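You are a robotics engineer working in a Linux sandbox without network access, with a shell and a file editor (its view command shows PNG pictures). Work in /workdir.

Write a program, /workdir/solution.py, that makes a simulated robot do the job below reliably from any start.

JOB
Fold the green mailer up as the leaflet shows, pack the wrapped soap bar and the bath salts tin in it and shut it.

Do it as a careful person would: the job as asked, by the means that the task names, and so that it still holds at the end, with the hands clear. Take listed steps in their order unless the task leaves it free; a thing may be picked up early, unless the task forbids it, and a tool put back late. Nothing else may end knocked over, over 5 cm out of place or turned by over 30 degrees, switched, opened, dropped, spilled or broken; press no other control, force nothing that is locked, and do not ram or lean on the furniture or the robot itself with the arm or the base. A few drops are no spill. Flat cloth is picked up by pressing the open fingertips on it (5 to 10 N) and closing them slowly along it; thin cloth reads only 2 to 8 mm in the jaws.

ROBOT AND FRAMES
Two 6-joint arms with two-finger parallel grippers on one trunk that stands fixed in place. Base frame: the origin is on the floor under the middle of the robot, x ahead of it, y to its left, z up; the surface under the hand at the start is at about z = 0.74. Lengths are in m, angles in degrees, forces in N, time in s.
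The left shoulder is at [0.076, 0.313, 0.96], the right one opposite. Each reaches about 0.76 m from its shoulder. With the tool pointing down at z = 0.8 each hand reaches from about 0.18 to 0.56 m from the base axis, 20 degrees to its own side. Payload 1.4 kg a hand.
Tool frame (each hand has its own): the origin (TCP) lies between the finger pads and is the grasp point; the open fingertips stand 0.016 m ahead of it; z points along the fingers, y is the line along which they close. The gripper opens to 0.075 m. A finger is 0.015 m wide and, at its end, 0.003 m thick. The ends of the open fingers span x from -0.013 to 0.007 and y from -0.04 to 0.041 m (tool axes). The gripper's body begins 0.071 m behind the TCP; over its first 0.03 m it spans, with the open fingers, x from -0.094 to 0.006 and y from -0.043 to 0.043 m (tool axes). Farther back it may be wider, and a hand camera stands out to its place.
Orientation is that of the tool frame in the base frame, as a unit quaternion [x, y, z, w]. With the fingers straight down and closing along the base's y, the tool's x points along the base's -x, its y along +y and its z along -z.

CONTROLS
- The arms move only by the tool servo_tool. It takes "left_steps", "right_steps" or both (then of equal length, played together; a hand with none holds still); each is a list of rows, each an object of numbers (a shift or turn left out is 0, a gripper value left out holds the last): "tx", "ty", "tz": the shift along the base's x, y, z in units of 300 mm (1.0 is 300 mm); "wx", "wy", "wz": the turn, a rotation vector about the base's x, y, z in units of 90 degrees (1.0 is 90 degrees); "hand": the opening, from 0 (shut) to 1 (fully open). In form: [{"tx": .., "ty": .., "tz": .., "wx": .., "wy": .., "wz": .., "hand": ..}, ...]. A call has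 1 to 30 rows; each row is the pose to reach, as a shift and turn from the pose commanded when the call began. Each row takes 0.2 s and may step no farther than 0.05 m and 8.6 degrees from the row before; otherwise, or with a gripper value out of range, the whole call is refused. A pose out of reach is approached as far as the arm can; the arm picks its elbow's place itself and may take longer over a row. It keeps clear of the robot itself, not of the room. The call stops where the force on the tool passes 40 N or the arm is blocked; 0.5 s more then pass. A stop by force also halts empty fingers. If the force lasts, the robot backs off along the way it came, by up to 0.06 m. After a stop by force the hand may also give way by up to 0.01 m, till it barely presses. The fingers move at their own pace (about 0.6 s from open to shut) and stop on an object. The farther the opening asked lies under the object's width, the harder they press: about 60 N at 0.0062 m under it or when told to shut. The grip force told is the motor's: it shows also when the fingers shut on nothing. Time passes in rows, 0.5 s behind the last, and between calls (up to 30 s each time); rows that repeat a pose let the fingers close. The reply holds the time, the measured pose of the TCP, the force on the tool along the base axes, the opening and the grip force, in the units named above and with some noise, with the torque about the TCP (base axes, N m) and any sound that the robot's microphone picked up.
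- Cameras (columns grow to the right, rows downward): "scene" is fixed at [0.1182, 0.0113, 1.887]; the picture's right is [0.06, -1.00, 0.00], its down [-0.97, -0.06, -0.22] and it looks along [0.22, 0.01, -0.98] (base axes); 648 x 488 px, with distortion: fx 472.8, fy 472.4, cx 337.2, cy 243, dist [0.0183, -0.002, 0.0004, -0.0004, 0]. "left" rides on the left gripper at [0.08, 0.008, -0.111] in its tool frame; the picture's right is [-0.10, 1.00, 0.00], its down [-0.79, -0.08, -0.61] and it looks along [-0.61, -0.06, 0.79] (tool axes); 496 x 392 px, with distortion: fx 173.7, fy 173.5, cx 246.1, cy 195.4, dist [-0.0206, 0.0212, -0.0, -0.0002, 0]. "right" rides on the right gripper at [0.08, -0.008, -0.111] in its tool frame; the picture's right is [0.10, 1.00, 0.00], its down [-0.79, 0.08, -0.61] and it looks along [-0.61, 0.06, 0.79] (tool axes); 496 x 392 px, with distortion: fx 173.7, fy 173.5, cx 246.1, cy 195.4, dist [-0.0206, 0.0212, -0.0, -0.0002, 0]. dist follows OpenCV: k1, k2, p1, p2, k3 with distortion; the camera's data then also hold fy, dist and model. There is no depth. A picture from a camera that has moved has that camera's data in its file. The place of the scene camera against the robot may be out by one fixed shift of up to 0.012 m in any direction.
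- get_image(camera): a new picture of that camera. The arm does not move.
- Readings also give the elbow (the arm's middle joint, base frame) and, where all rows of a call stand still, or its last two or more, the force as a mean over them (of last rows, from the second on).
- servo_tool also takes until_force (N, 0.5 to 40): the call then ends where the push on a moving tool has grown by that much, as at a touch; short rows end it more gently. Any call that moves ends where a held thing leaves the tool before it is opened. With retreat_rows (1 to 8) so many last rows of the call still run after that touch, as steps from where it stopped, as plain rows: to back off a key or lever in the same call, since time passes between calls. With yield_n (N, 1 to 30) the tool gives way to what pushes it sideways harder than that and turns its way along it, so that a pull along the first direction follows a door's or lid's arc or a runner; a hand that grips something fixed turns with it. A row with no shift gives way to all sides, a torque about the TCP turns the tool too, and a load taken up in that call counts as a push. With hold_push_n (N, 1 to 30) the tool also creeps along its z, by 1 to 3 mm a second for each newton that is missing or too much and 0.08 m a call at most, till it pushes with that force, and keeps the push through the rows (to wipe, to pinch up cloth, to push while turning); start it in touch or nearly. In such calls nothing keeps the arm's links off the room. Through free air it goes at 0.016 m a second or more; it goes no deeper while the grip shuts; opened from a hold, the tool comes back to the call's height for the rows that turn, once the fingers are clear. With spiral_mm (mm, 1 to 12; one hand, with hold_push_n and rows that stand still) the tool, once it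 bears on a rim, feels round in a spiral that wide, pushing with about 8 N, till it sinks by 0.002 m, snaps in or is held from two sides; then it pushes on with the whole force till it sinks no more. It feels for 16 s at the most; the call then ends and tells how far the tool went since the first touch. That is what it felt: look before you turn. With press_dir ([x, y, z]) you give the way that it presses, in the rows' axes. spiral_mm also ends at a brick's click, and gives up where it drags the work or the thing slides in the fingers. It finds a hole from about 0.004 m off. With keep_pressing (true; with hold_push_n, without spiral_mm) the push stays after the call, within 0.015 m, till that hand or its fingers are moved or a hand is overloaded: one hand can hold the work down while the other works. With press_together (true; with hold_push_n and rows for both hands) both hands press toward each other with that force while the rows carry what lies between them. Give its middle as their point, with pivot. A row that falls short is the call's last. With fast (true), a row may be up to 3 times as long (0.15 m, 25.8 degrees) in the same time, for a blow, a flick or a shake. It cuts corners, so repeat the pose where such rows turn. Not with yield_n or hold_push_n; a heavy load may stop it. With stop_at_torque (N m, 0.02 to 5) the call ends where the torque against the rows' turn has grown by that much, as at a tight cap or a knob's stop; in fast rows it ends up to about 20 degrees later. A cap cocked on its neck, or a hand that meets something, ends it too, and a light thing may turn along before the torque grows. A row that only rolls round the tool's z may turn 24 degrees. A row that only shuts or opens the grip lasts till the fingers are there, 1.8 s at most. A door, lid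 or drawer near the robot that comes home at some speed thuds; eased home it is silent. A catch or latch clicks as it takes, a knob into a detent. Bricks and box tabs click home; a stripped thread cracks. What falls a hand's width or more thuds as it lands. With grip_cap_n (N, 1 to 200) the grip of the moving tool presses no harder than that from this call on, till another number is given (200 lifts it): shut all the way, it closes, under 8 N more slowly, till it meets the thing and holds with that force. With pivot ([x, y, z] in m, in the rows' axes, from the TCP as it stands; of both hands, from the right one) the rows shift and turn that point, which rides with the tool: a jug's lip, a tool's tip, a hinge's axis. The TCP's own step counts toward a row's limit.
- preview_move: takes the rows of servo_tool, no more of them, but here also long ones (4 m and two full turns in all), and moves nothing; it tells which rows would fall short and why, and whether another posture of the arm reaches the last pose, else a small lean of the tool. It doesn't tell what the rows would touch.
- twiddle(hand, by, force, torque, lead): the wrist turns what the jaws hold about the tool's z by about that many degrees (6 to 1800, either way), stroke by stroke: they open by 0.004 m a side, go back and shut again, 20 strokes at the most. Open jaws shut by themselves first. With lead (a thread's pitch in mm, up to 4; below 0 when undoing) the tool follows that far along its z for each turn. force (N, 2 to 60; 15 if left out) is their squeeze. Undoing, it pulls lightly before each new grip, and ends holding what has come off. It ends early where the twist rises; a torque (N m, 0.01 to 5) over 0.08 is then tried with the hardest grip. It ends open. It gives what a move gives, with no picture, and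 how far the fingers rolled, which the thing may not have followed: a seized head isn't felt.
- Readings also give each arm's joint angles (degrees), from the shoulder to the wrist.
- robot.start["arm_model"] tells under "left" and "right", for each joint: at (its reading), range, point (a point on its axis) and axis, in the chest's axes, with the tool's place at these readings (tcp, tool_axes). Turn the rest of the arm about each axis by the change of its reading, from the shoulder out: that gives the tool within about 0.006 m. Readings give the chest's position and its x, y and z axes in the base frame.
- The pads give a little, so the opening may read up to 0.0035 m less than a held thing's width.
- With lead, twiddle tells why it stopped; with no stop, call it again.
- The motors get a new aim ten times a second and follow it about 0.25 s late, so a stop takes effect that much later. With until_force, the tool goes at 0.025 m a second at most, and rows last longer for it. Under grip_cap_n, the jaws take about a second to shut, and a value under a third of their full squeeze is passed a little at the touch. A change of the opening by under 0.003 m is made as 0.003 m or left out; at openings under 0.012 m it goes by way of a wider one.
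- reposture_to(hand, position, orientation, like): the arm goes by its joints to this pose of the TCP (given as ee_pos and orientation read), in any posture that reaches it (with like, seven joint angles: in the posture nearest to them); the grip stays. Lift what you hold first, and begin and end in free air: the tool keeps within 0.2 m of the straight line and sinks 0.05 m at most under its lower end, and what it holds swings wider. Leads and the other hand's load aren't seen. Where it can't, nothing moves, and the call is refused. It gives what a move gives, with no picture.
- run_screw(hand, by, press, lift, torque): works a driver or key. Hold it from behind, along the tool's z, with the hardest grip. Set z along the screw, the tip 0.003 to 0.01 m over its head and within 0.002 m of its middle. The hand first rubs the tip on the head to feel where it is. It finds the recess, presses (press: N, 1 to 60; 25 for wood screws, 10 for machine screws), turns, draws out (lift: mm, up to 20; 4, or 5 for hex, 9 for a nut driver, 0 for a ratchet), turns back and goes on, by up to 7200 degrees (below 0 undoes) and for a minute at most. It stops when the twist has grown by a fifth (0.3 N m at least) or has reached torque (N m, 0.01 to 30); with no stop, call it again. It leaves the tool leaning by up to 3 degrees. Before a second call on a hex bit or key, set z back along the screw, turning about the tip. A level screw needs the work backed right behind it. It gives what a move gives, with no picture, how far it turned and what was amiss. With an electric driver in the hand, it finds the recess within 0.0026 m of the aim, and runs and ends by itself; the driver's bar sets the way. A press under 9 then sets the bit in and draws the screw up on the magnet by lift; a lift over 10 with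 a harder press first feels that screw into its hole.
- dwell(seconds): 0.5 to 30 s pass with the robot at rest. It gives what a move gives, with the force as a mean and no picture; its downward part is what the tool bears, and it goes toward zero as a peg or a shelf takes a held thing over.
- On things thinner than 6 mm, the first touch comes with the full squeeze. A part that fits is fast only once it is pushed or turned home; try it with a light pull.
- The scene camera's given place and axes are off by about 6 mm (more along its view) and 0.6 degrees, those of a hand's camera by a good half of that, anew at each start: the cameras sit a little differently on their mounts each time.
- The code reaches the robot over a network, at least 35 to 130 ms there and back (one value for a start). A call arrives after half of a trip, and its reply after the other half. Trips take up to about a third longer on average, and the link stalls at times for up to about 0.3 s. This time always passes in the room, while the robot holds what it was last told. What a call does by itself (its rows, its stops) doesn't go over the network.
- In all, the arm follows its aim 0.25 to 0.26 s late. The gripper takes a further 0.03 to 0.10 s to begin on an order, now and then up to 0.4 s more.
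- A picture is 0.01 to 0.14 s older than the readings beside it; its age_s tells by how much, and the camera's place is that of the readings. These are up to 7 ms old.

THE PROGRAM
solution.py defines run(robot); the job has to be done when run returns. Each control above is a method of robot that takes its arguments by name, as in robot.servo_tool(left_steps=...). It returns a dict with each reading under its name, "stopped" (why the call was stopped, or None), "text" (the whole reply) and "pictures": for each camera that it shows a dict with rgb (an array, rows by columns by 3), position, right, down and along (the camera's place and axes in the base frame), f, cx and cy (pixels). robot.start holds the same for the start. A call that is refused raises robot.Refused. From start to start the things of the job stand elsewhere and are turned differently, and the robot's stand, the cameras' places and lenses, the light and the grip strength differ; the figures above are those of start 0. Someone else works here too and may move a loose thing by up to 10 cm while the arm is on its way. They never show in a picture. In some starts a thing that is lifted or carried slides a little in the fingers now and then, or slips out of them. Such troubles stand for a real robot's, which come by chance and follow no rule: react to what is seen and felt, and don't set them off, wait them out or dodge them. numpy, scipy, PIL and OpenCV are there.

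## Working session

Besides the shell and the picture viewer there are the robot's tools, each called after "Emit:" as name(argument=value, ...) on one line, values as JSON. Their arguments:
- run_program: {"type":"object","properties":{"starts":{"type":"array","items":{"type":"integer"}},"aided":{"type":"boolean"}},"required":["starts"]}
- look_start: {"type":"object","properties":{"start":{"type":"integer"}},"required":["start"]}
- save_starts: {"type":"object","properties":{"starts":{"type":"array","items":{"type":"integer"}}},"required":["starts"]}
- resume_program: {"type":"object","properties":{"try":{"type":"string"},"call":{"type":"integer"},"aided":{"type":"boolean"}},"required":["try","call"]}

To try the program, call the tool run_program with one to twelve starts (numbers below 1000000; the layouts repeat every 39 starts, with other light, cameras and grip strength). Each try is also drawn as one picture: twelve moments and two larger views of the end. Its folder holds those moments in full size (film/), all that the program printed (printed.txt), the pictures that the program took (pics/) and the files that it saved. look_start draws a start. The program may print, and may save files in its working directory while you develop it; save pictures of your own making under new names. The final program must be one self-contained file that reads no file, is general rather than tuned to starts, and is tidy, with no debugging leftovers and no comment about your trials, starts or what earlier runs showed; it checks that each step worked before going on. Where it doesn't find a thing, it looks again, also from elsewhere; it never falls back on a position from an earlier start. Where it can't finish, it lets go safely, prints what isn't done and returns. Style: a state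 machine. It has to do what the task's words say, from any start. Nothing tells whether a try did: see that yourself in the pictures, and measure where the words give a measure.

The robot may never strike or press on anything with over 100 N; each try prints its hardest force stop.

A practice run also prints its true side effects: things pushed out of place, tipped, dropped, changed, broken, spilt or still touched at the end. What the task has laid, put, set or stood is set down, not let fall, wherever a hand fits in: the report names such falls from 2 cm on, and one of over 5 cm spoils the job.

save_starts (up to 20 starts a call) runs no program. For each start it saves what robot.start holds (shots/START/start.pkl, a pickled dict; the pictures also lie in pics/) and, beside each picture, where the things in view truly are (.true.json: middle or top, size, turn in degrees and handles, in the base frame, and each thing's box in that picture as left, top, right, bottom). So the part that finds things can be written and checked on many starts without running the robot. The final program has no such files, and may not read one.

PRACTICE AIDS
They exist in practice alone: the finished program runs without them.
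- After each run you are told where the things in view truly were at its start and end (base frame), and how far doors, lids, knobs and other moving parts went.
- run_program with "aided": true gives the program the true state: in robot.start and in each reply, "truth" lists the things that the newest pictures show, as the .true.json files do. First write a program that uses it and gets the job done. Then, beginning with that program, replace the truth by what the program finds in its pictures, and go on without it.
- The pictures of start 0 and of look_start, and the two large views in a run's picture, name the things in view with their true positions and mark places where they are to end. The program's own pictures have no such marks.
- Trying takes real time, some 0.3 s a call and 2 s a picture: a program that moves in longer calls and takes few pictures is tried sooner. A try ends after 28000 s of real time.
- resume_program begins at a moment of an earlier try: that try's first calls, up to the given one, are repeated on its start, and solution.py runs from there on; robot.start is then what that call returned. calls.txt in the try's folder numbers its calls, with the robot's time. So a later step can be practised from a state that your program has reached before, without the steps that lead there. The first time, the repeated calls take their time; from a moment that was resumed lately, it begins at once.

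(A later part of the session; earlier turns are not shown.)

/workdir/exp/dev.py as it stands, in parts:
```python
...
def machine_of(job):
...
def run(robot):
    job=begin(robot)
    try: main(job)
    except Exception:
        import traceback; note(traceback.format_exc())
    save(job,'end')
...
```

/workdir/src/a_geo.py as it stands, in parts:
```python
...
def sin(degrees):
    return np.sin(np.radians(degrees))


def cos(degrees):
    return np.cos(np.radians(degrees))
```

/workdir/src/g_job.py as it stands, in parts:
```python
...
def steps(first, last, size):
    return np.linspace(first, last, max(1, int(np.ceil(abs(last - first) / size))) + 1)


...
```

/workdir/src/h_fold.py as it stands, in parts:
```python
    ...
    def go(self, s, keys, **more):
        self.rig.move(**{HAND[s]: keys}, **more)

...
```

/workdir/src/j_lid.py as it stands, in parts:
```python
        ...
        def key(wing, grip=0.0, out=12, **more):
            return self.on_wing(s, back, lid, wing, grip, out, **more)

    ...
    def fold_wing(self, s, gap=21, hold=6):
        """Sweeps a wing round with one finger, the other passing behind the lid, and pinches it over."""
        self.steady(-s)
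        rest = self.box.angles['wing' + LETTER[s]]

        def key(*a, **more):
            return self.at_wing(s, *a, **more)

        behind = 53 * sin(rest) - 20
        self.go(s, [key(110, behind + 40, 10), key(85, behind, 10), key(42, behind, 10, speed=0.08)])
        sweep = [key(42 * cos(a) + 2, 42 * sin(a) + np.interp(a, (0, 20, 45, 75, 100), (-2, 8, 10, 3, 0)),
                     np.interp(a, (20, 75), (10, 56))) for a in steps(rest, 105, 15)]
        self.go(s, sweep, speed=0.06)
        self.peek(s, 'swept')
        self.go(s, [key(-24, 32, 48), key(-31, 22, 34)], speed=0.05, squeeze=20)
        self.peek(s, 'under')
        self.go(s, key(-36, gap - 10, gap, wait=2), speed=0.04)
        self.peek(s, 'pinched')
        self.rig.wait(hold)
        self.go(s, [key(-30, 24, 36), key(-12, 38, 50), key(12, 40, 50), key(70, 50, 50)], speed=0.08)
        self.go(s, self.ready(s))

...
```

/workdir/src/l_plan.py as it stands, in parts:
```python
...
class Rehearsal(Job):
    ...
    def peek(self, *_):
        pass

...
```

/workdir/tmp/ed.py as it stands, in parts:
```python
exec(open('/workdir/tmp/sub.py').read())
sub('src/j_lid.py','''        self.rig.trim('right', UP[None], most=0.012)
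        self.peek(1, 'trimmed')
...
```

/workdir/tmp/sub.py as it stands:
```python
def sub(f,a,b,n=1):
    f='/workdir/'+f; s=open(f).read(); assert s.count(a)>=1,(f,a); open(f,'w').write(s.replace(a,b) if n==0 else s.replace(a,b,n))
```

```bash
cd /workdir && cat rs steps pic; ls runs/135_start1 | head -80; ./steps 135 2>/dev/null | head -150
```

```text
#!/bin/bash
# rs dir from n: rl without the mailer's place on peeks, SEE lines cut to starred or wrong creases
./rl "$1" "$2" 2000 | python3 -c "
import sys,re
for l in sys.stdin:
    l=l.rstrip()
    if ' SEE ' in l:
        h,*t=re.split(r' (?=\w+\*?=)',l); t=[x for x in t if '*' in x or re.search(r'\([-+]([4-9]|\d\d)',x)]
        l=re.sub(r' off \[[^]]*\]','',h)+' '+' '.join(t)
    else: l=re.sub(r' 0\.\d+,-?0\.\d+,',' y',l)
    if l: print(l[:int('${C:-170}')])
" | head -${3:-60}
#!/usr/bin/env python3
"""steps run: one line per start with the steps tried"""
import sys,glob,re
for d in sorted(glob.glob(f'/workdir/runs/{sys.argv[1]}_start*')):
    o=[]
    for l in open(d+'/log.txt'):
        if l.startswith('STEP'):
            w=l[5:].split(); n=int(w[-1]); name=' '.join(x for x in w[:-1] if x not in('the','up','in','wall','upright','fold'))
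            if n>1 and o and o[-1].startswith(name): o[-1]=f'{name} x{n}'
            else: o.append(name+(f' x{n}' if n>1 else ''))
        elif l.startswith('PLACE'): o.append('@'+','.join(re.findall(r'-?\d+\.?\d*',l)[i] for i in (0,1,3)))
        elif l.startswith(('TROUBLE','GIVE','Traceback')): o.append('!'+l.strip()[8:70])
        elif 'end' in l and l.startswith('SAVED'): o.append(l.split()[3])
    print(d.split('_')[-1],'|',' | '.join(o))
#!/usr/bin/env python3
"""pic dir call... : the pictures taken at these calls"""
import sys,glob
d=sys.argv[1]; calls=[int(l.split()[0]) for l in open(d+'/calls.txt') if 'get_image' in l]
P=sorted((f for f in glob.glob(d+'/pics/*.png') if not f.split('/')[-1].startswith('000')),key=lambda f:int(f.split('/')[-1].split('_')[0]))
calls=calls[len(calls)-len(P):]
print(*[P[calls.index(int(c))] for c in sys.argv[2:]])
calls.txt
film
film.png
log.txt
pics
printed.txt
see_0060.pkl
see_0068.pkl
see_0074.pkl
see_0081.pkl
see_0085.pkl
see_0089.pkl
see_0102.pkl
see_0106.pkl
see_0119.pkl
see_0123.pkl
see_0136.pkl
see_0144.pkl
see_0151.pkl
see_0155.pkl
see_0159.pkl
see_0172.pkl
see_0176.pkl
see_0190.pkl
see_0199.pkl
see_0208.pkl
see_0212.pkl
see_0216.pkl
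see_0233.pkl
see_0241.pkl
see_0245.pkl
see_0249.pkl
see_0267.pkl
see_0272.pkl
see_0285.pkl
see_0293.pkl
see_0307.pkl
see_0320.pkl
see_0328.pkl
see_0340.pkl
see_0354.pkl
see_0359.pkl
see_0372.pkl
see_0379.pkl
see_0405.pkl
see_0410.pkl
see_0423.pkl
see_0430.pkl
see_0454.pkl
see_0468.pkl
see_0480.pkl
see_0496.pkl
see_0512.pkl
see_0528.pkl
see_0544.pkl
solution.py
state_102.pkl
state_119.pkl
state_155.pkl
state_172.pkl
state_212.pkl
state_245.pkl
state_267.pkl
state_285.pkl
state_307.pkl
state_320.pkl
state_340.pkl
state_354.pkl
state_37.pkl
state_372.pkl
state_405.pkl
state_423.pkl
state_454.pkl
state_468.pkl
state_480.pkl
state_496.pkl
state_512.pkl
state_528.pkl
state_554.pkl
state_85.pkl
start1 | @0.464,0.15,-66 | lift front x3 | @0.368,0.15,-78 | lift lid's wing | raise lid | @0.404,0.,-86 | back | !the left hand cannot reach [0.557 0.191 0.836] | @0.404,0.,-82 | back x2 | front | left ears | left ears | right ears | right ears | lift right flap | roll right | lift left flap | roll left | @0.392,0.,-86 | tuck flap | bend left wing | left wing x4 | !it did not work in several tries | t=1094.3
start10 | @0.392,0.15,-102 | lift front x2 | lift lid's wing | @0.38,0.,-86 | raise lid | @0.38,0.,-86 | back | front | left ears | left ears | right ears | right ears | lift right flap | roll right | lift left flap | roll left | @0.38,0.,-82 | tuck flap | bend left wing | left wing x2 | @0.38,0.075,-110 | bend right wing | right wing x4 | !it did not work in several tries | t=1159.5
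start13 | @0.392,0.15,-106 | lift front x2 | lift lid's wing | @0.38,0.,-86 | raise lid | @0.38,0.,-86 | back | front | left ears | left ears | right ears | right ears | lift right flap | roll right | lift left flap | roll left | @0.392,0.,-78 | tuck flap | bend left wing | left wing x4 | !it did not work in several tries | t=1075.1
start26 | !the tin is not in the fingers | @0.368,0.15,-78 | lift front x2 | lift lid's wing | raise lid | @0.38,0.,-86 | back | front | left ears | left ears | right ears | right ears | lift right flap | roll right | lift left flap | roll left | @0.38,0.,-86 | tuck flap | bend left wing | left wing | @0.368,0.025,-102 | bend right wing | right wing | @0.416,0.025,-86 | pack soap | pack tin | crease lid | shut lid | t=1223.4
start5 | @0.356,0.125,-74 | lift front x2 | lift lid's wing | raise lid | @0.38,0.,-86 | back | front | left ears | left ears | @0.332,0.075,-86 | right ears | @0.38,0.,-86 | right ears | lift right flap | @0.356,0.1,-94 | roll right x5 | !it did not work in several tries | t=1128.6
start7 | @0.368,0.15,-74 | lift front x3 | lift lid's wing | raise lid | @0.38,0.,-86 | back | front | left ears | left ears | @0.368,0.05,-82 | right ears | right ears | lift right flap | @0.356,0.,-94 | roll right | lift left flap | roll left | @0.38,0.,-86 | tuck flap | bend left wing | left wing x2 | @0.368,0.,-106 | bend right wing | right wing | @0.404,0.025,-86 | pack soap | pack tin | crease lid | shut lid | t=1364.8
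start8 | @0.368,0.15,-78 | lift front x3 | lift lid's wing | raise lid | @0.38,0.,-86 | back | front | left ears | left ears | right ears | right ears | lift right flap | roll right | lift left flap | roll left | @0.38,0.,-86 | tuck flap | bend left wing | left wing x3 | @0.38,0.025,-98 | bend right wing | right wing | @0.416,0.025,-86 | pack soap | pack tin | crease lid | shut lid | t=1262.2
start9 | @0.368,0.15,-78 | lift front x2 | !a move was stopped: stopped in row 2 (left hand): the force on | lift front x3 | lift lid's wing | raise lid | @0.38,0.,-86 | back | front | left ears | left ears | right ears | right ears | lift right flap | roll right | lift left flap | roll left | @0.38,0.,-82 | tuck flap | bend left wing | left wing x4 | !it did not work in several tries | t=1049.0
```

```bash
cd /workdir && W=420 C=220 ./rs runs/135_start9 'STEP bend the left wing' 40 | grep -v PIN; cat rl
```

```text
STEP bend the left wing 1
[422] . wing bent y-87.0 front=91 back=88 lid=-34 tuck=56 outerR=90 topR=88 innerR=91 earBR=90 outerL=90 topL=89 innerL=91 earBL=90 wingL=80 | [-85.2 73.6 137.] err [1.2 -1.2 6.3] F [-5.0, 2.8, 2.0] w 0.0012
[430] SEE 0.86 [0.389 0.017] -87.6 err [1.9 -0.4 -0.7] wingL*=40(+1)
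STEP fold the left wing 1
[433] . swept y-87.0 front=91 back=89 lid=-34 tuck=56 outerR=90 topR=88 innerR=91 outerL=90 topL=89 innerL=91 earBL=90 wingL=40 | [-80.4 81. 120.7] err [4.4 -0.4 5.9] F [-0.8, 1.7, 3.1] w 0.0559
[435] . under y-87.0 front=91 back=89 lid=-34 tuck=56 outerR=90 topR=88 innerR=91 outerL=90 topL=89 innerL=91 earBL=90 wingL=40 | [-57. 83.3 111.9] err [0.1 1. 1.7] F [-2.9, 1.2, 3.1] w 0.035
[437] . pinched y-87.0 front=91 back=90 lid=-33 tuck=56 outerR=90 topR=88 innerR=91 outerL=90 topL=89 innerL=91 earBL=90 wingL=39 | [-50.9 87.5 107.8] err [0.5 1.6 0.3] F [-4.5, 1.5, 2.4] w 0.0201
[446] SEE 0.87 [0.389 0.016] -87.6 err [2.5 -1.1 -0.6] wingL*=39(+0)
STEP fold the left wing 2
[449] . swept y-87.0 front=91 back=90 lid=-33 tuck=56 outerR=90 topR=88 innerR=91 outerL=90 topL=89 innerL=91 earBL=90 wingL=40 | [-81.4 76.1 118.6] err [1.1 0.5 3.2] F [-2.5, 0.6, 2.2] w 0.0559
[451] . under y-87.0 front=91 back=90 lid=-33 tuck=56 outerR=90 topR=88 innerR=91 outerL=90 topL=89 innerL=91 earBL=90 wingL=40 | [-56. 82.3 113.1] err [0.7 0.1 2.1] F [-3.1, 0.5, 3.6] w 0.035
[453] . pinched y-87.0 front=91 back=90 lid=-32 tuck=56 outerR=90 topR=88 innerR=91 outerL=90 topL=89 innerL=91 earBL=90 wingL=40 | [-49. 87. 110.8] err [1.5 -0.2 2.4] F [-3.2, 1.2, 2.1] w 0.0201
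[462] SEE 0.83 [0.389 0.016] -87.5 err [2.3 -1. -0.6] wingL*=40(-0)
STEP fold the left wing 3
[465] . swept y-87.0 front=91 back=90 lid=-32 tuck=56 outerR=90 topR=88 innerR=91 outerL=90 topL=89 innerL=91 earBL=90 wingL=40 | [-82.1 71.5 116.6] err [-1.7 1. 0.6] F [-2.9, 1.4, 3.1] w 0.0559
[467] . under y-87.0 front=91 back=90 lid=-32 tuck=56 outerR=90 topR=88 innerR=91 outerL=90 topL=89 innerL=91 earBL=90 wingL=40 | [-57.2 79.2 112.4] err [-0.8 1.2 0.6] F [-4.3, 1.8, 2.9] w 0.035
[469] . pinched y-87.0 front=91 back=90 lid=-30 tuck=56 outerR=90 topR=88 outerL=90 topL=89 innerL=91 earBL=90 wingL=40 | [-50. 84.8 109.7] err [0.8 0.7 0.3] F [-3.5, 1.8, 2.6] w 0.0201
[478] SEE 0.83 [0.389 0.016] -87.6 err [2.2 -1.1 -0.6] wingL*=40(+0)
STEP fold the left wing 4
[481] . swept y-87.0 front=91 back=90 lid=-32 tuck=56 outerR=90 topR=88 innerR=91 outerL=90 topL=89 innerL=91 earBL=90 wingL=40 | [-82.1 72.8 118.7] err [-0.3 1.1 2.6] F [-2.8, 1.3, 2.6] w 0.0561
[483] . under y-87.0 front=91 back=90 lid=-32 tuck=56 outerR=90 topR=88 innerR=91 outerL=90 topL=89 innerL=91 earBL=90 wingL=40 | [-56.8 79.1 113.1] err [-0.7 0.7 1.2] F [-4.2, 2.1, 1.8] w 0.035
[485] . pinched y-87.0 front=91 back=90 lid=-30 tuck=56 outerR=90 topR=88 innerR=91 outerL=90 topL=89 innerL=91 earBL=90 wingL=40 | [-50.6 85. 111.3] err [1.1 1.4 1.8] F [-1.8, 1.8, 2.3] w 0.0201
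[494] SEE 0.84 [0.389 0.016] -87.5 err [2.2 -1.3 -0.5] wingL*=40(+0)
GIVE UP it did not work in several tries
#!/bin/bash
# rl dir [from] [n]: very compact log of peeks: tag, angles, tip place and error
sed -n "/${2:-.}/,\$p" $1/log.txt | grep -v "^SAVED\|^search\|^blank\|^calibrated\|^  File\|^    [a-z~^]\|^Traceback" | sed -E 's/ +/ /g; s/M \[([^,]*), ([^,]*),[^]]*\] yaw ([-0-9.]*)/\1,\2,\3/; s/ tilt 0 / /; s/ tip \[[^]]*\]//; s/\[ /[/g; s/ \]/]/g; s/ [0-9.]+s at / /; s/; the commanded.*//' | sed -E "s/ (${DROP:-zzz})\*?=[-0-9()+]+//g" | sed -E 's/(err \[[^]]*\]) \[[^]]*\] F/\1 F/' | awk '/^ \[[0-9]+\] (left|right) box/ {sub(/^ \[[0-9]+\] (left|right) box/,""); printf " |%s",$0; next} {printf "\n%s",$0} END{print ""}' | cut -c1-${W:-230} | head -${3:-60}
```

```bash
cd /workdir && cat mk.py exp/dev.py exp/all.py | head -220; ls runs/135_start9/state* runs/135_start10/state* | tr '\n' ' '
```

```text
#!/usr/bin/env python3
"""mk.py exp.py [state.pkl] : builds a development solution.py"""
import sys,glob,base64,zlib,os
src=''.join(open(f).read() for f in sorted(glob.glob('/workdir/src/[a-y]_*.py')))
st='None' if len(sys.argv)<3 else repr([base64.b64encode(zlib.compress(open(f,'rb').read())).decode() for f in sys.argv[2:]])
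ops=open('/workdir/exp/ops.py').read() if os.path.exists('/workdir/exp/ops.py') else ''
open('/workdir/solution.py','w').write(src+open('/workdir/exp/dev.py').read()+f'\nSTATE={st}\n'+ops+open(sys.argv[1]).read())
compile(open('/workdir/solution.py').read(),'solution.py','exec')
import pickle, builtins, base64, time, zlib
np.set_printoptions(precision=4, suppress=True, linewidth=220)
def note(*a):
    if isinstance(__import__('sys')._getframe(1).f_locals.get('self'),Rehearsal): return
    with open('log.txt','a') as f: builtins.print(*a,file=f)
TNAME={'front wall':'front','back wall':'back','lid':'lid','tuck flap':'tuck'}
for _s,_n in (('right','R'),('left','L')):
    for _a,_b in (('outer wall','outer'),('wall top','top'),('inner wall','inner'),('front ear','earF'),('back ear','earB'),('lid wing','wing')): TNAME[f'{_s} {_a}']=_b+_n
class Spy:
    """dev: counts calls, keeps the truth"""
    def __init__(s,robot,start=None,n=0): s.r=robot; s.start=start or robot.start; s.n=n; s.truth={}; s.fresh={}; s.Refused=robot.Refused
    def __getattr__(s,k):
        if k.startswith('__') or k=='r': raise AttributeError(k)
        def f(**kw):
            out=getattr(s.r,k)(**kw); s.n+=1
            if k=='servo_tool':
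                s.fresh={}
                for l in out['text'].split('\n'):
                    if not l.startswith(('clock','left_','right_','chest','left joints','right joints','stops so far')): note('   TEXT',s.n,l)
            for t in out.get('truth',[]) if k=='get_image' else []:
                n=t['name'].replace('green mailer ',''); n=TNAME.get(n,n); s.truth[n]=t; s.fresh[n]=t; s.__dict__.setdefault('all',{})[n]=t
            return out
        return f
    def __getstate__(s): return {k:v for k,v in s.__dict__.items() if k not in('r','Refused')}
    def __setstate__(s,d): s.__dict__.update(d)
def tstr(T):
    m=T.get('green mailer'); s=f"M {m['centre']} yaw {m['yaw']} tilt {m['tilt']} " if m else ''
    return s+' '.join(f"{k}={T[k]['now']:.0f}" for k in NAMES if k in T and abs(T[k]['now'])>=0.5)
def tell(job,tag='',cams=('scene',)):
    vs=[job.rig.look(c) for c in cams]; note(f'[{job.rig.robot.n}]',tag,tstr(job.rig.robot.fresh)); return vs
def rep(job,name,tag=''):
    if isinstance(job,Rehearsal): return
    rig=job.rig; e=rig.tip(name).minus(rig.keys[name].pose)
    loc=job.box.pose.inverse()(rig.tip(name).t)*1000 if job.box is not None else ''
    note(f'   [{rig.robot.n}]',tag,name,'tip',np.round(rig.tip(name).t,4),'box',np.round(loc,1),'err',np.round(e[:3]*1000,1),np.round(np.degrees(e[3:]),1),'F',rig.reply[name+'_ft_force'],'w',rig.width(name))
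def true_box(job):
    T=job.rig.robot.truth; m=T['green mailer']
    return Mailer.lying(*m['centre'][:2],m['yaw'],{k:T[k]['now'] for k in NAMES[1:] if k in T})
def _enc(o):
    if type(o).__name__ in ('Pose','Arm','Rig','Key','Mailer','Job','Spy','Table','Thing'):
        return {'__cls__':type(o).__name__,'d':{k:_enc(v) for k,v in (o.__getstate__() if isinstance(o,Spy) else o.__dict__).items() if k not in('start','views')}}
    if isinstance(o,dict): return {k:_enc(v) for k,v in o.items() if k not in('pictures',)}
    if isinstance(o,(list,tuple)): return type(o)(_enc(v) for v in o)
    return o
def _dec(o):
    if isinstance(o,dict) and '__cls__' in o:
        c=globals()[o['__cls__']]; x=c.__new__(c); x.__dict__.update({k:_dec(v) for k,v in o['d'].items()})
        if c.__name__=='Key' and not hasattr(x,'load'): x.load=np.r_[x.push,0,0,0]
        return x
    if isinstance(o,dict): return {k:_dec(v) for k,v in o.items()}
    if isinstance(o,(list,tuple)): return type(o)(_dec(v) for v in o)
    return o
def save(job,tag='',machine=None):
    if machine: job.progress=(len(machine.stages),machine.stages[0][0].purpose,[st.purpose for st in machine.stages[0]].count(machine.stages[0][0].purpose),machine.tries[machine.stages[0][0]])
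    n=job.rig.robot.n; pickle.dump(_enc(job),open(f'state_{n}.pkl','wb')); note(f'SAVED call {n} t={job.rig.reply["clock"]}',tag)
def begin(robot):
    if STATE is None: return Job(Spy(robot))
    job=min((_dec(pickle.loads(zlib.decompress(base64.b64decode(S)))) for S in STATE),key=lambda j:abs(j.rig.reply['clock']-robot.start['clock'])+1000*np.abs(np.subtract(j.rig.reply['left_ee_pos'],robot.start['left_ee_pos'])).sum()); job.__dict__.setdefault('loose',set()); job.__dict__.setdefault('lost',set()); job.rig.__dict__.setdefault('astray',set()); job.rig.robot.r=robot; job.rig.robot.Refused=robot.Refused; return job
_look=Rig.look
def vdump(v,job):
    d=dict(name=v.name,png=cv2.imencode('.png',v.rgb[...,::-1])[1].tobytes(),t=v.pose.t,R=v.pose.R,f=v.f,c=v.c,k=v.k,gains=job.rig.gains.get(v.name,1.0))
    return d
def machine_of(job):
    m=Machine(job)
    if hasattr(job,'progress'):
        if len(job.progress)==3: a=job.progress[0]; m.stages=m.stages[len(m.stages)-a:]; job.pinned=job.pinned and (job.pinned[0],job.pinned[1],job.raised(job.rig.here(HAND[job.pinned[0]]),0.09))
        else:
            a,p,c,t=job.progress; m.stages=m.stages[len(m.stages)-a:]; I=[i for i,st in enumerate(m.stages[0]) if st.purpose==p]
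            if I: m.stages[0]=m.stages[0][I[-c]:]; m.tries[m.stages[0][0]]=t
        m.placed=m.cleared=True; m.survey=m.choose
    return m
def run(robot):
    job=begin(robot)
    try: main(job)
    except Exception:
        import traceback; note(traceback.format_exc())
    save(job,'end')
def true_pose(job):
    T=job.rig.robot.truth; m=T['green mailer']; F=job.rig.robot.fresh
    yaw=m['yaw']
    ax=[(F[k]['pivot'],mm(*p,0)) for k,p in (('outerL',(-90.8,0)),('outerR',(90.8,0))) if k in F]
    if len(ax)==2: yaw=(yaw+yaw+wrap(heading(np.subtract(ax[1][0],ax[0][0]))-yaw))/2
    return Mailer.lying(*m['centre'][:2],yaw).pose
def sync(job,tag='',cams=('scene',)):
    """dev: the box from the truth"""
    vs=tell(job,tag,cams); T=job.rig.robot.truth
    if not hasattr(job,'shift'): job.shift=job.box.pose@true_pose(job).inverse()
    job.box=Mailer(job.shift@true_pose(job),{k:T[k]['now'] for k in NAMES[1:] if k in T}); return vs
def main(job):
    machine_of(job).run()
runs/135_start10/state_111.pkl runs/135_start10/state_128.pkl runs/135_start10/state_166.pkl runs/135_start10/state_199.pkl runs/135_start10/state_220.pkl runs/135_start10/state_239.pkl runs/135_start10/state_261.pkl runs/135_start10/state_276.pkl runs/135_start10/state_297.pkl runs/135_start10/state_311.pkl runs/135_start10/state_329.pkl runs/135_start10/state_359.pkl runs/135_start10/state_37.pkl runs/135_start10/state_377.pkl runs/135_start10/state_404.pkl runs/135_start10/state_418.pkl runs/135_start10/state_430.pkl runs/135_start10/state_446.pkl runs/135_start10/state_474.pkl runs/135_start10/state_493.pkl runs/135_start10/state_509.pkl runs/135_start10/state_525.pkl runs/135_start10/state_541.pkl runs/135_start10/state_567.pkl runs/135_start10/state_94.pkl runs/135_start9/state_106.pkl runs/135_start9/state_131.pkl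 runs/135_start9/state_148.pkl runs/135_start9/state_165.pkl runs/135_start9/state_204.pkl runs/135_start9/state_225.pkl runs/135_start9/state_243.pkl runs/135_start9/state_262.pkl runs/135_start9/state_275.pkl runs/135_start9/state_296.pkl runs/135_start9/state_309.pkl runs/135_start9/state_327.pkl runs/135_start9/state_359.pkl runs/135_start9/state_37.pkl runs/135_start9/state_377.pkl runs/135_start9/state_404.pkl runs/135_start9/state_418.pkl runs/135_start9/state_430.pkl runs/135_start9/state_446.pkl runs/135_start9/state_462.pkl runs/135_start9/state_478.pkl runs/135_start9/state_504.pkl runs/135_start9/state_89.pkl 
```

```bash
cd /workdir && cat src/d_rig.py
```

```text
# ---------------------------------------------------------------- moving

class Key:
    """A pose of the fingertips on a path, with the opening (m), the push (N) and the torque (N m) to have there."""

    def __init__(self, t, R, grip=None, push=(0, 0, 0), wait=0, speed=None, torque=(0, 0, 0)):
        self.pose, self.load = Pose(t, R), np.array([*push, *torque], float)
        self.grip, self.push, self.wait, self.speed = grip, self.load[:3], wait, speed

    def carried(self, by):
        """This key, shifted and turned by a pose."""
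        return Key(by(self.pose.t), by.R @ self.pose.R, self.grip, by.R @ self.push, self.wait, self.speed, by.R @ self.load[3:])


class Rig:
    """Both arms, moved by the true place of their fingertips, and the cameras."""

    def __init__(self, robot):
        self.robot = robot
        self.reply = robot.start
        self.arms = {name: Arm(name, robot.start) for name in SIDES}
        self.keys = {name: self.here(name) for name in SIDES}
        self.scene_pose = View(robot.start['pictures']['scene'], 'scene').told
        self.gains = {}
        self.clicks = 0
        self.astray = set()

    def tip(self, name):
        return self.arms[name].tip_pose()

    def here(self, name):
        pose = self.tip(name)
        return Key(pose.t, pose.R)

    def width(self, name):
        return self.reply[name + '_width']

    def look(self, name):
        reply = self.robot.get_image(camera=name)
        self.clicks += reply['text'].lower().count('click')
        view = View(reply['pictures'][name], name, self.gains.get(name, 1.0))
        if name == 'scene':
            view.pose = self.scene_pose
        else:
            arm = self.arms[name]
            view.q, view.lag = arm.solve(view.told @ arm.told_mount.inverse(), arm.q)[0], arm.lag.copy()
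            view.pose = arm.camera_pose(view.q, view.lag)
        return view

    def rows(self, paths, speed):
        """The paths cut into rows of 0.2 s: for each hand a list of (pose, grip, load)."""
        rows = {name: [] for name in paths}
        last = {name: self.keys[name] for name in paths}
        for i in range(max(len(path) for path in paths.values())):
            keys = {name: path[min(i, len(path) - 1)] for name, path in paths.items()}
            steps = {name: keys[name].pose.minus(last[name].pose) for name in paths}
            pace = 0.2 * min(key.speed or speed for key in keys.values())
            count = max(max(np.linalg.norm(s[:3]) / pace, np.linalg.norm(s[3:]) / min(0.12, 8 * pace))
                        for s in steps.values())
            count, wait = max(1, int(np.ceil(count))), max(key.wait for key in keys.values())
            for name, key in keys.items():
                for k in [*range(1, count + 1), *[count] * wait]:
                    share = k / count
                    rows[name].append((last[name].pose.nudged(steps[name] * share), key.grip,
                                       last[name].load + (key.load - last[name].load) * share))
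            last = keys
        return rows

    def orders(self, name, rows):
        """TCP orders for these rows, with the joints' friction and the push allowed for."""
        arm = self.arms[name]
        q, lag, orders = arm.q, arm.lag.copy(), []
        for pose, grip, load in rows:
            new = arm.angles_for(pose, q)
            if arm.room(new, grip, load) < 0.5:
                raise Trouble(f'the {name} hand cannot reach {np.round(pose.t, 3)}')
            moving = np.abs(new - q) > 3e-4
            lag = np.where(moving, np.sign(new - q), lag)
            q = np.where(moving, new, q)
            orders.append((arm.chain(arm.order_for(new, lag) + arm.give(new, load))[0], grip))
        arm.lag = lag
        return orders

    def move(self, speed=0.15, settle=1, squeeze=None, **paths):
        """Takes the hands through their keys together; squeeze (N) caps their grip from now on."""
        paths = {name: path if isinstance(path, list) else [path] for name, path in paths.items()}
        rows = self.rows(paths, speed)
        orders = {name: self.orders(name, r + r[-1:] * settle) for name, r in rows.items()}
        for name, path in paths.items():
            self.keys[name] = path[-1]
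        self.send(orders, {'grip_cap_n': squeeze} if squeeze else {})

    def trim(self, name, ways=np.eye(3), tolerance=0.0015, most=0.012):
        """Orders the hand beyond its last key, along these directions, till the fingertips have got there."""
        key, extra = self.keys[name], np.zeros(3)
        for _ in range(3):
            miss = (ways @ (key.pose.t - self.tip(name).t)) @ ways
            if np.linalg.norm(miss) < tolerance:
                break
            extra += 0.8 * miss
            extra *= min(1, most / np.linalg.norm(extra))
            self.move(**{name: Key(key.pose.t + extra, key.pose.R, push=key.push)})

    def wait(self, seconds):
        self.ask('dwell', seconds=seconds)

    def send(self, orders, options):
        """Plays the orders in calls of 30 rows at most, and in rows that are short enough."""
        while next(iter(orders.values())):
            last = {name: self.arms[name].ordered for name in orders}
            split = {name: [] for name in orders}
            for row in zip(*orders.values()):
                steps = [pose.minus(last[name]) for name, (pose, _) in zip(orders, row)]
                count = int(max(max(np.linalg.norm(s[:3]) / 0.048, np.linalg.norm(s[3:]) / 0.145) for s in steps)) + 1
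                for name, step, (pose, grip) in zip(orders, steps, row):
                    split[name] += [(last[name].nudged(step * k / count), grip) for k in range(1, count + 1)]
                    last[name] = pose
            played = self.play({name: rows[:30] for name, rows in split.items()}, options)
            orders = {name: rows[played:] for name, rows in split.items()}

    def play(self, orders, options):
        """Makes one call, and gives the number of rows that it got through."""
        call, standing = dict(options), {name: [(self.arms[name].ordered, None)] * 2 for name in SIDES if name not in orders}
        for name, rows in orders.items():
            arm, steps = self.arms[name], []
            for pose, grip in rows:
                step = pose.minus(arm.ordered) / np.repeat([0.3, np.pi / 2], 3)
                steps.append(dict(zip(('tx', 'ty', 'tz', 'wx', 'wy', 'wz'), map(float, step))))
                if grip is not None:
                    steps[-1]['hand'] = float(np.clip(grip / OPENING, 0, 1))
            call[name + '_steps'] = steps
        self.ask('servo_tool', **call)
        for name, rows in orders.items():
            self.arms[name].ordered = rows[-1][0]
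        stop, short = self.reply['stopped'], re.search(r'out of reach[^:]*: rows? (\d+)', self.reply['text'])
        if not (stop or short):
            return len(steps)
        self.astray = set(SIDES)
        for name, arm in self.arms.items():
            if stop or name in orders:
                arm.ordered = arm.reading(self.reply) if stop else orders[name][int(short[1]) - 1][0]
        cause = re.search(r'row (\d+) \((\w+) hand\): (.*)', stop or '')
        if cause and not short and (cause[2] in standing or 'held thing left' in cause[3]):
            for name in SIDES:                    # grips are checked apart, and a hand that only holds may take a jolt
                self.realign(name)
            if standing:
                self.send(standing, {})
            return max(1, int(cause[1]) - 1)
        self.keys = {name: self.here(name) for name in SIDES}
        raise Trouble(f"a move was stopped: {stop or 'out of reach'}")

    def realign(self, name):
        """Makes the hand's standing order certain again after a move that was cut short."""
        goal = self.arms[name].ordered
        with contextlib.suppress(Trouble):
            if name in self.astray:
                self.ask('reposture_to', hand=name, position=goal.t.tolist(), like=self.reply[name + '_joint angles'],
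                         orientation=Rotation.from_matrix(goal.R).as_quat().tolist())
                self.astray.remove(name)

    def ask(self, control, **arguments):
        try:
            self.reply = reply = getattr(self.robot, control)(**arguments)
        except self.robot.Refused as refusal:
            raise Trouble(f'a move was refused: {refusal}') from None
        self.clicks += reply['text'].lower().count('click')
        for arm in self.arms.values():
            arm.q = arm.solve(arm.reading(reply), np.radians(reply[arm.name + '_joint angles'])[JOINTS])[0]
```

```bash
cd /workdir && cp -r src old/src_135 && cat > tmp/e1.py <<'EOF'
exec(open('/workdir/tmp/sub.py').read())
sub('src/j_lid.py', '''        behind = 53 * sin(rest) - 20
        self.go(s, [key(110, behind + 40, 10), key(85, behind, 10), key(42, behind, 10, speed=0.08)])
        sweep = [key(42 * cos(a) + 2, 42 * sin(a) + np.interp(a, (0, 20, 45, 75, 100), (-2, 8, 10, 3, 0)),
                     np.interp(a, (20, 75), (10, 56))) for a in steps(rest, 105, 15)]
        self.go(s, sweep, speed=0.06)
''', '''        def swept(angle):
            radius = np.interp(angle, (55, 100), (35, 42))
            return key(radius * cos(angle) + 1, radius * sin(angle) + np.interp(angle, (40, 55, 75, 100), (0, 5, 3, 0)),
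                       np.interp(angle, (30, 75), (10, 56)))

        behind = 35 * sin(rest) - 12
        self.go(s, [key(110, behind + 40, 10), key(85, behind, 10), key(38, behind, 10, speed=0.08)])
        self.go(s, [swept(a) for a in steps(rest, 70, 15)], speed=0.06)
        self.peek(s, 'half')
        self.go(s, [swept(a) for a in steps(70, 105, 15)], speed=0.06)
''')
EOF
python3 tmp/e1.py && cat > exp/one.py <<'EOF'
def main(job):
    m=machine_of(job); first=m.stages[0][0]; n=len(m.stages)
    choose=m.choose
    def ch():
        st=choose()
        return st if len(m.stages)==n else None
    m.choose=ch; m.survey=ch
    m.run()
EOF
./mk.py exp/one.py runs/135_start9/state_430.pkl runs/135_start13/state_4*.pkl && grep -n "STEP\|SAVED" runs/135_start13/log.txt | tail -14; grep -n "STEP\|SAVED" runs/135_start1/log.txt | tail -12
```

```text
180:SAVED call 375 t=767.0 
202:STEP fold the tuck flap 1
203:SAVED call 414 t=855.1 
212:STEP bend the left wing 1
213:SAVED call 435 t=898.3 
218:STEP fold the left wing 1
219:SAVED call 447 t=926.5 
230:STEP fold the left wing 2
231:SAVED call 463 t=958.5 
242:STEP fold the left wing 3
243:SAVED call 479 t=990.4 
254:STEP fold the left wing 4
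255:SAVED call 495 t=1022.9 
267:SAVED call 521 t=1075.1 end
228:SAVED call 454 t=879.6 
236:STEP bend the left wing 1
237:SAVED call 468 t=919.7 
242:STEP fold the left wing 1
243:SAVED call 480 t=946.8 
254:STEP fold the left wing 2
255:SAVED call 496 t=978.0 
266:STEP fold the left wing 3
267:SAVED call 512 t=1009.9 
278:STEP fold the left wing 4
279:SAVED call 528 t=1041.8 
291:SAVED call 554 t=1094.3 end
```

Emit:
resume_program(try="135_start9", call=430, aided=true)

```text
start 9: the program ran to its end; ended at 1027 s after 67 calls; force stops 1, the hardest at 40 N; side effects: pillow box front is still touched; picture: runs/136_start9/film.png
truly, at the start (base frame, m): green mailer middle [0.339, -0.139, 0.741], turned -60.0 degrees; wrapped soap bar middle [0.299, 0.179, 0.749], turned 10.0 degrees; green mailer inside top [0.343, -0.137, 0.742], turned -60.0 degrees; bath salts tin middle [0.466, -0.346, 0.749], turned 1.0 degrees; green mailer left wall top middle [0.261, -0.004, 0.741], turned to 0.0 degrees (shut 90.0, open 0.0); green mailer left inner wall middle [0.245, 0.024, 0.741], turned to 0.0 degrees (shut 90.0, open 0.0); green mailer left outer wall middle [0.278, -0.033, 0.741], turned to -0.0 degrees (shut 90.0, open 0.0); green mailer left back ear middle [0.356, 0.002, 0.741], turned to 0.0 degrees (shut 90.0, open 0.0); green mailer left front ear middle [0.209, -0.084, 0.741], turned to -0.0 degrees (shut 90.0, open 0.0); green mailer left lid wing middle [0.437, 0.04, 0.741], turned to 0.0 degrees (shut 90.0, open 0.0); green mailer back wall middle [0.415, -0.095, 0.741], turned to -0.0 degrees (shut 90.0, open 0.0); green mailer front wall middle [0.264, -0.182, 0.741], turned to 0.0 degrees (shut 90.0, open 0.0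); green mailer lid middle [0.489, -0.052, 0.741], turned to -0.0 degrees (shut 90.0, open 0.0); green mailer right back ear middle [0.47, -0.194, 0.741], turned to 0.0 degrees (shut 90.0, open 0.0); green mailer right outer wall middle [0.401, -0.244, 0.741], turned to -0.0 degrees (shut 90.0, open 0.0); green mailer right front ear middle [0.322, -0.279, 0.741], turned to -0.0 degrees (shut 90.0, open 0.0)
truly, at the end (base frame, m): green mailer middle [0.384, 0.023, 0.741], turned -97.0 degrees; wrapped soap bar middle [0.503, 0.468, 0.749], turned 4.0 degrees; green mailer inside top [0.388, 0.022, 0.742], turned -97.0 degrees; bath salts tin middle [0.372, -0.462, 0.749], turned 28.0 degrees; green mailer left wall top middle [0.395, 0.111, 0.803], turned to 88.8 degrees (shut 90.0, open 0.0); green mailer left inner wall middle [0.395, 0.108, 0.773], turned to 90.9 degrees (shut 90.0, open 0.0); green mailer left outer wall middle [0.395, 0.113, 0.772], turned to 89.6 degrees (shut 90.0, open 0.0); green mailer front wall middle [0.329, 0.03, 0.772], turned to 90.6 degrees (shut 90.0, open 0.0); green mailer right wall top middle [0.373, -0.066, 0.803], turned to 88.2 degrees (shut 90.0, open 0.0); green mailer back wall middle [0.44, 0.016, 0.772], turned to 89.9 degrees (shut 90.0, open 0.0); green mailer right outer wall middle [0.373, -0.068, 0.772], turned to 89.6 degrees (shut 90.0, open 0.0); green mailer left lid wing middle [0.466, 0.097, 0.862], turned to 85.2 degrees (shut 90.0, open 0.0); green mailer right inner wall middle [0.373, -0.063, 0.773], turned to 91.2 degrees (shut 90.0, open 0.0); green mailer right lid wing middle [0.446, -0.066, 0.862], turned to 96.6 degrees (shut 90.0, open 0.0); green mailer right back ear middle [0.404, -0.069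, 0.77], turned to 89.5 degrees (shut 90.0, open 0.0); green mailer lid middle [0.473, 0.011, 0.846], turned to -37.6 degrees (shut 90.0, open 0.0)
truly, parts that move: green mailer left wall top turns from 90 (shut) to 0 (open) degrees: 0 at the start, -0.4 to 101.7 on the way, 88.8 at the end; green mailer left inner wall turns from 90 (shut) to 0 (open) degrees: 0 at the start, -0.2 to 105.4 on the way, 90.9 at the end; green mailer left outer wall turns from 90 (shut) to 0 (open) degrees: -0 at the start, -0.1 to 90.4 on the way, 89.6 at the end; green mailer left back ear turns from 90 (shut) to 0 (open) degrees: 0 at the start, -80.1 to 146 on the way, 89.5 at the end; green mailer left front ear turns from 90 (shut) to 0 (open) degrees: -0 at the start, -27.2 to 160.3 on the way, 89.5 at the end; green mailer left lid wing turns from 90 (shut) to 0 (open) degrees: 0 at the start, 0 to 145 on the way, 85.2 at the end; green mailer back wall turns from 90 (shut) to 0 (open) degrees: -0 at the start, -0.1 to 164.1 on the way, 89.9 at the end; green mailer front wall turns from 90 (shut) to 0 (open) degrees: 0 at the start, 0 to 148.9 on the way, 90.6 at the end
```

```bash
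cd /workdir && export DROP="ear[FB][LR]|outer[LR]|top[LR]|inner[LR]|front|tuck" && W=420 C=220 ./rs runs/136_start9 . 60 | grep -v PIN
```

```text
STEP fold the left wing 1
[433] . half y-87.0 lid=-37 wingL=68 | [-105.3 78.7 115.2] err [2.4 2.5 0.2] F [0.6, 1.6, 1.0] w 0.0513
[435] . swept y-87.0 lid=-37 wingL=94 | [-83.5 77.7 116.] err [0.9 3.6 1.2] F [0.8, 3.3, 2.3] w 0.0563
[437] . under y-87.0 lid=-37 wingL=129 | [-59.1 83.3 111.5] err [0.1 3.1 1.3] F [-5.2, 1.5, 2.6] w 0.0355
[439] . pinched y-88.0 lid=-36 wingL=145 | [-57.6 90.7 108.5] err [3.5 8.4 1.] F [-4.0, 3.7, 2.9] w 0.0214
[448] SEE 0.87 [0.39 0.014] -88.6 err [2.3 -1.9 -0.7] wingL*=86(+1)
PLACE [0.38 0.025 0.741] -98 1 1 room 8 here -90 gap 0.031
[456] SEE 0.76 [0.378 0.023] -98.8 err [2. -1.8 -1.] lid=-32(+5)
[460] SEE 0.77 [0.379 0.024] -98.1 err [2.8 -1.7 -0.3] lid=-30(+6)
STEP bend the right wing 1
[467] SEE 0.67 [0.378 0.023] -97.7 err [0.2 -1.7 0.1] 
[471] . wing bent y-97.0 lid=-35 wingR=82 | [85.5 69.9 130.4] err [-0. 1. -0.8] F [-3.1, -4.0, -0.7] w 0.0014
[479] SEE 0.79 [0.379 0.023] -97.4 err [-0.3 -1.2 -0.4] wingR*=42(+1)
STEP fold the right wing 1
[482] . half y-97.0 back=90 lid=-33 wingR=71 wingL=85 | [105. 74.8 111.9] err [-1.6 -1.9 -3.2] F [-3.6, -2.1, 2.4] w 0.0507
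[484] . swept y-97.0 back=90 lid=-34 wingR=102 | [82.4 75.3 113.3] err [-1.6 -2.2 -1.4] F [-4.1, -3.6, 3.6] w 0.0558
[486] . under y-97.0 back=90 lid=-38 wingR=140 | [58.2 82.1 109.6] err [-1.2 -2.1 -0.6] F [-5.1, -3.2, 3.0] w 0.0338
[488] . pinched y-97.0 back=90 lid=-35 wingR=163 | [52.3 88.4 107.6] err [1.1 -3.2 0.] F [-4.7, -3.0, 2.7] w 0.0192
[497] SEE 0.79 [0.379 0.023] -97.2 err [0. -2.1 -0.2] wingR*=95(-1)
```

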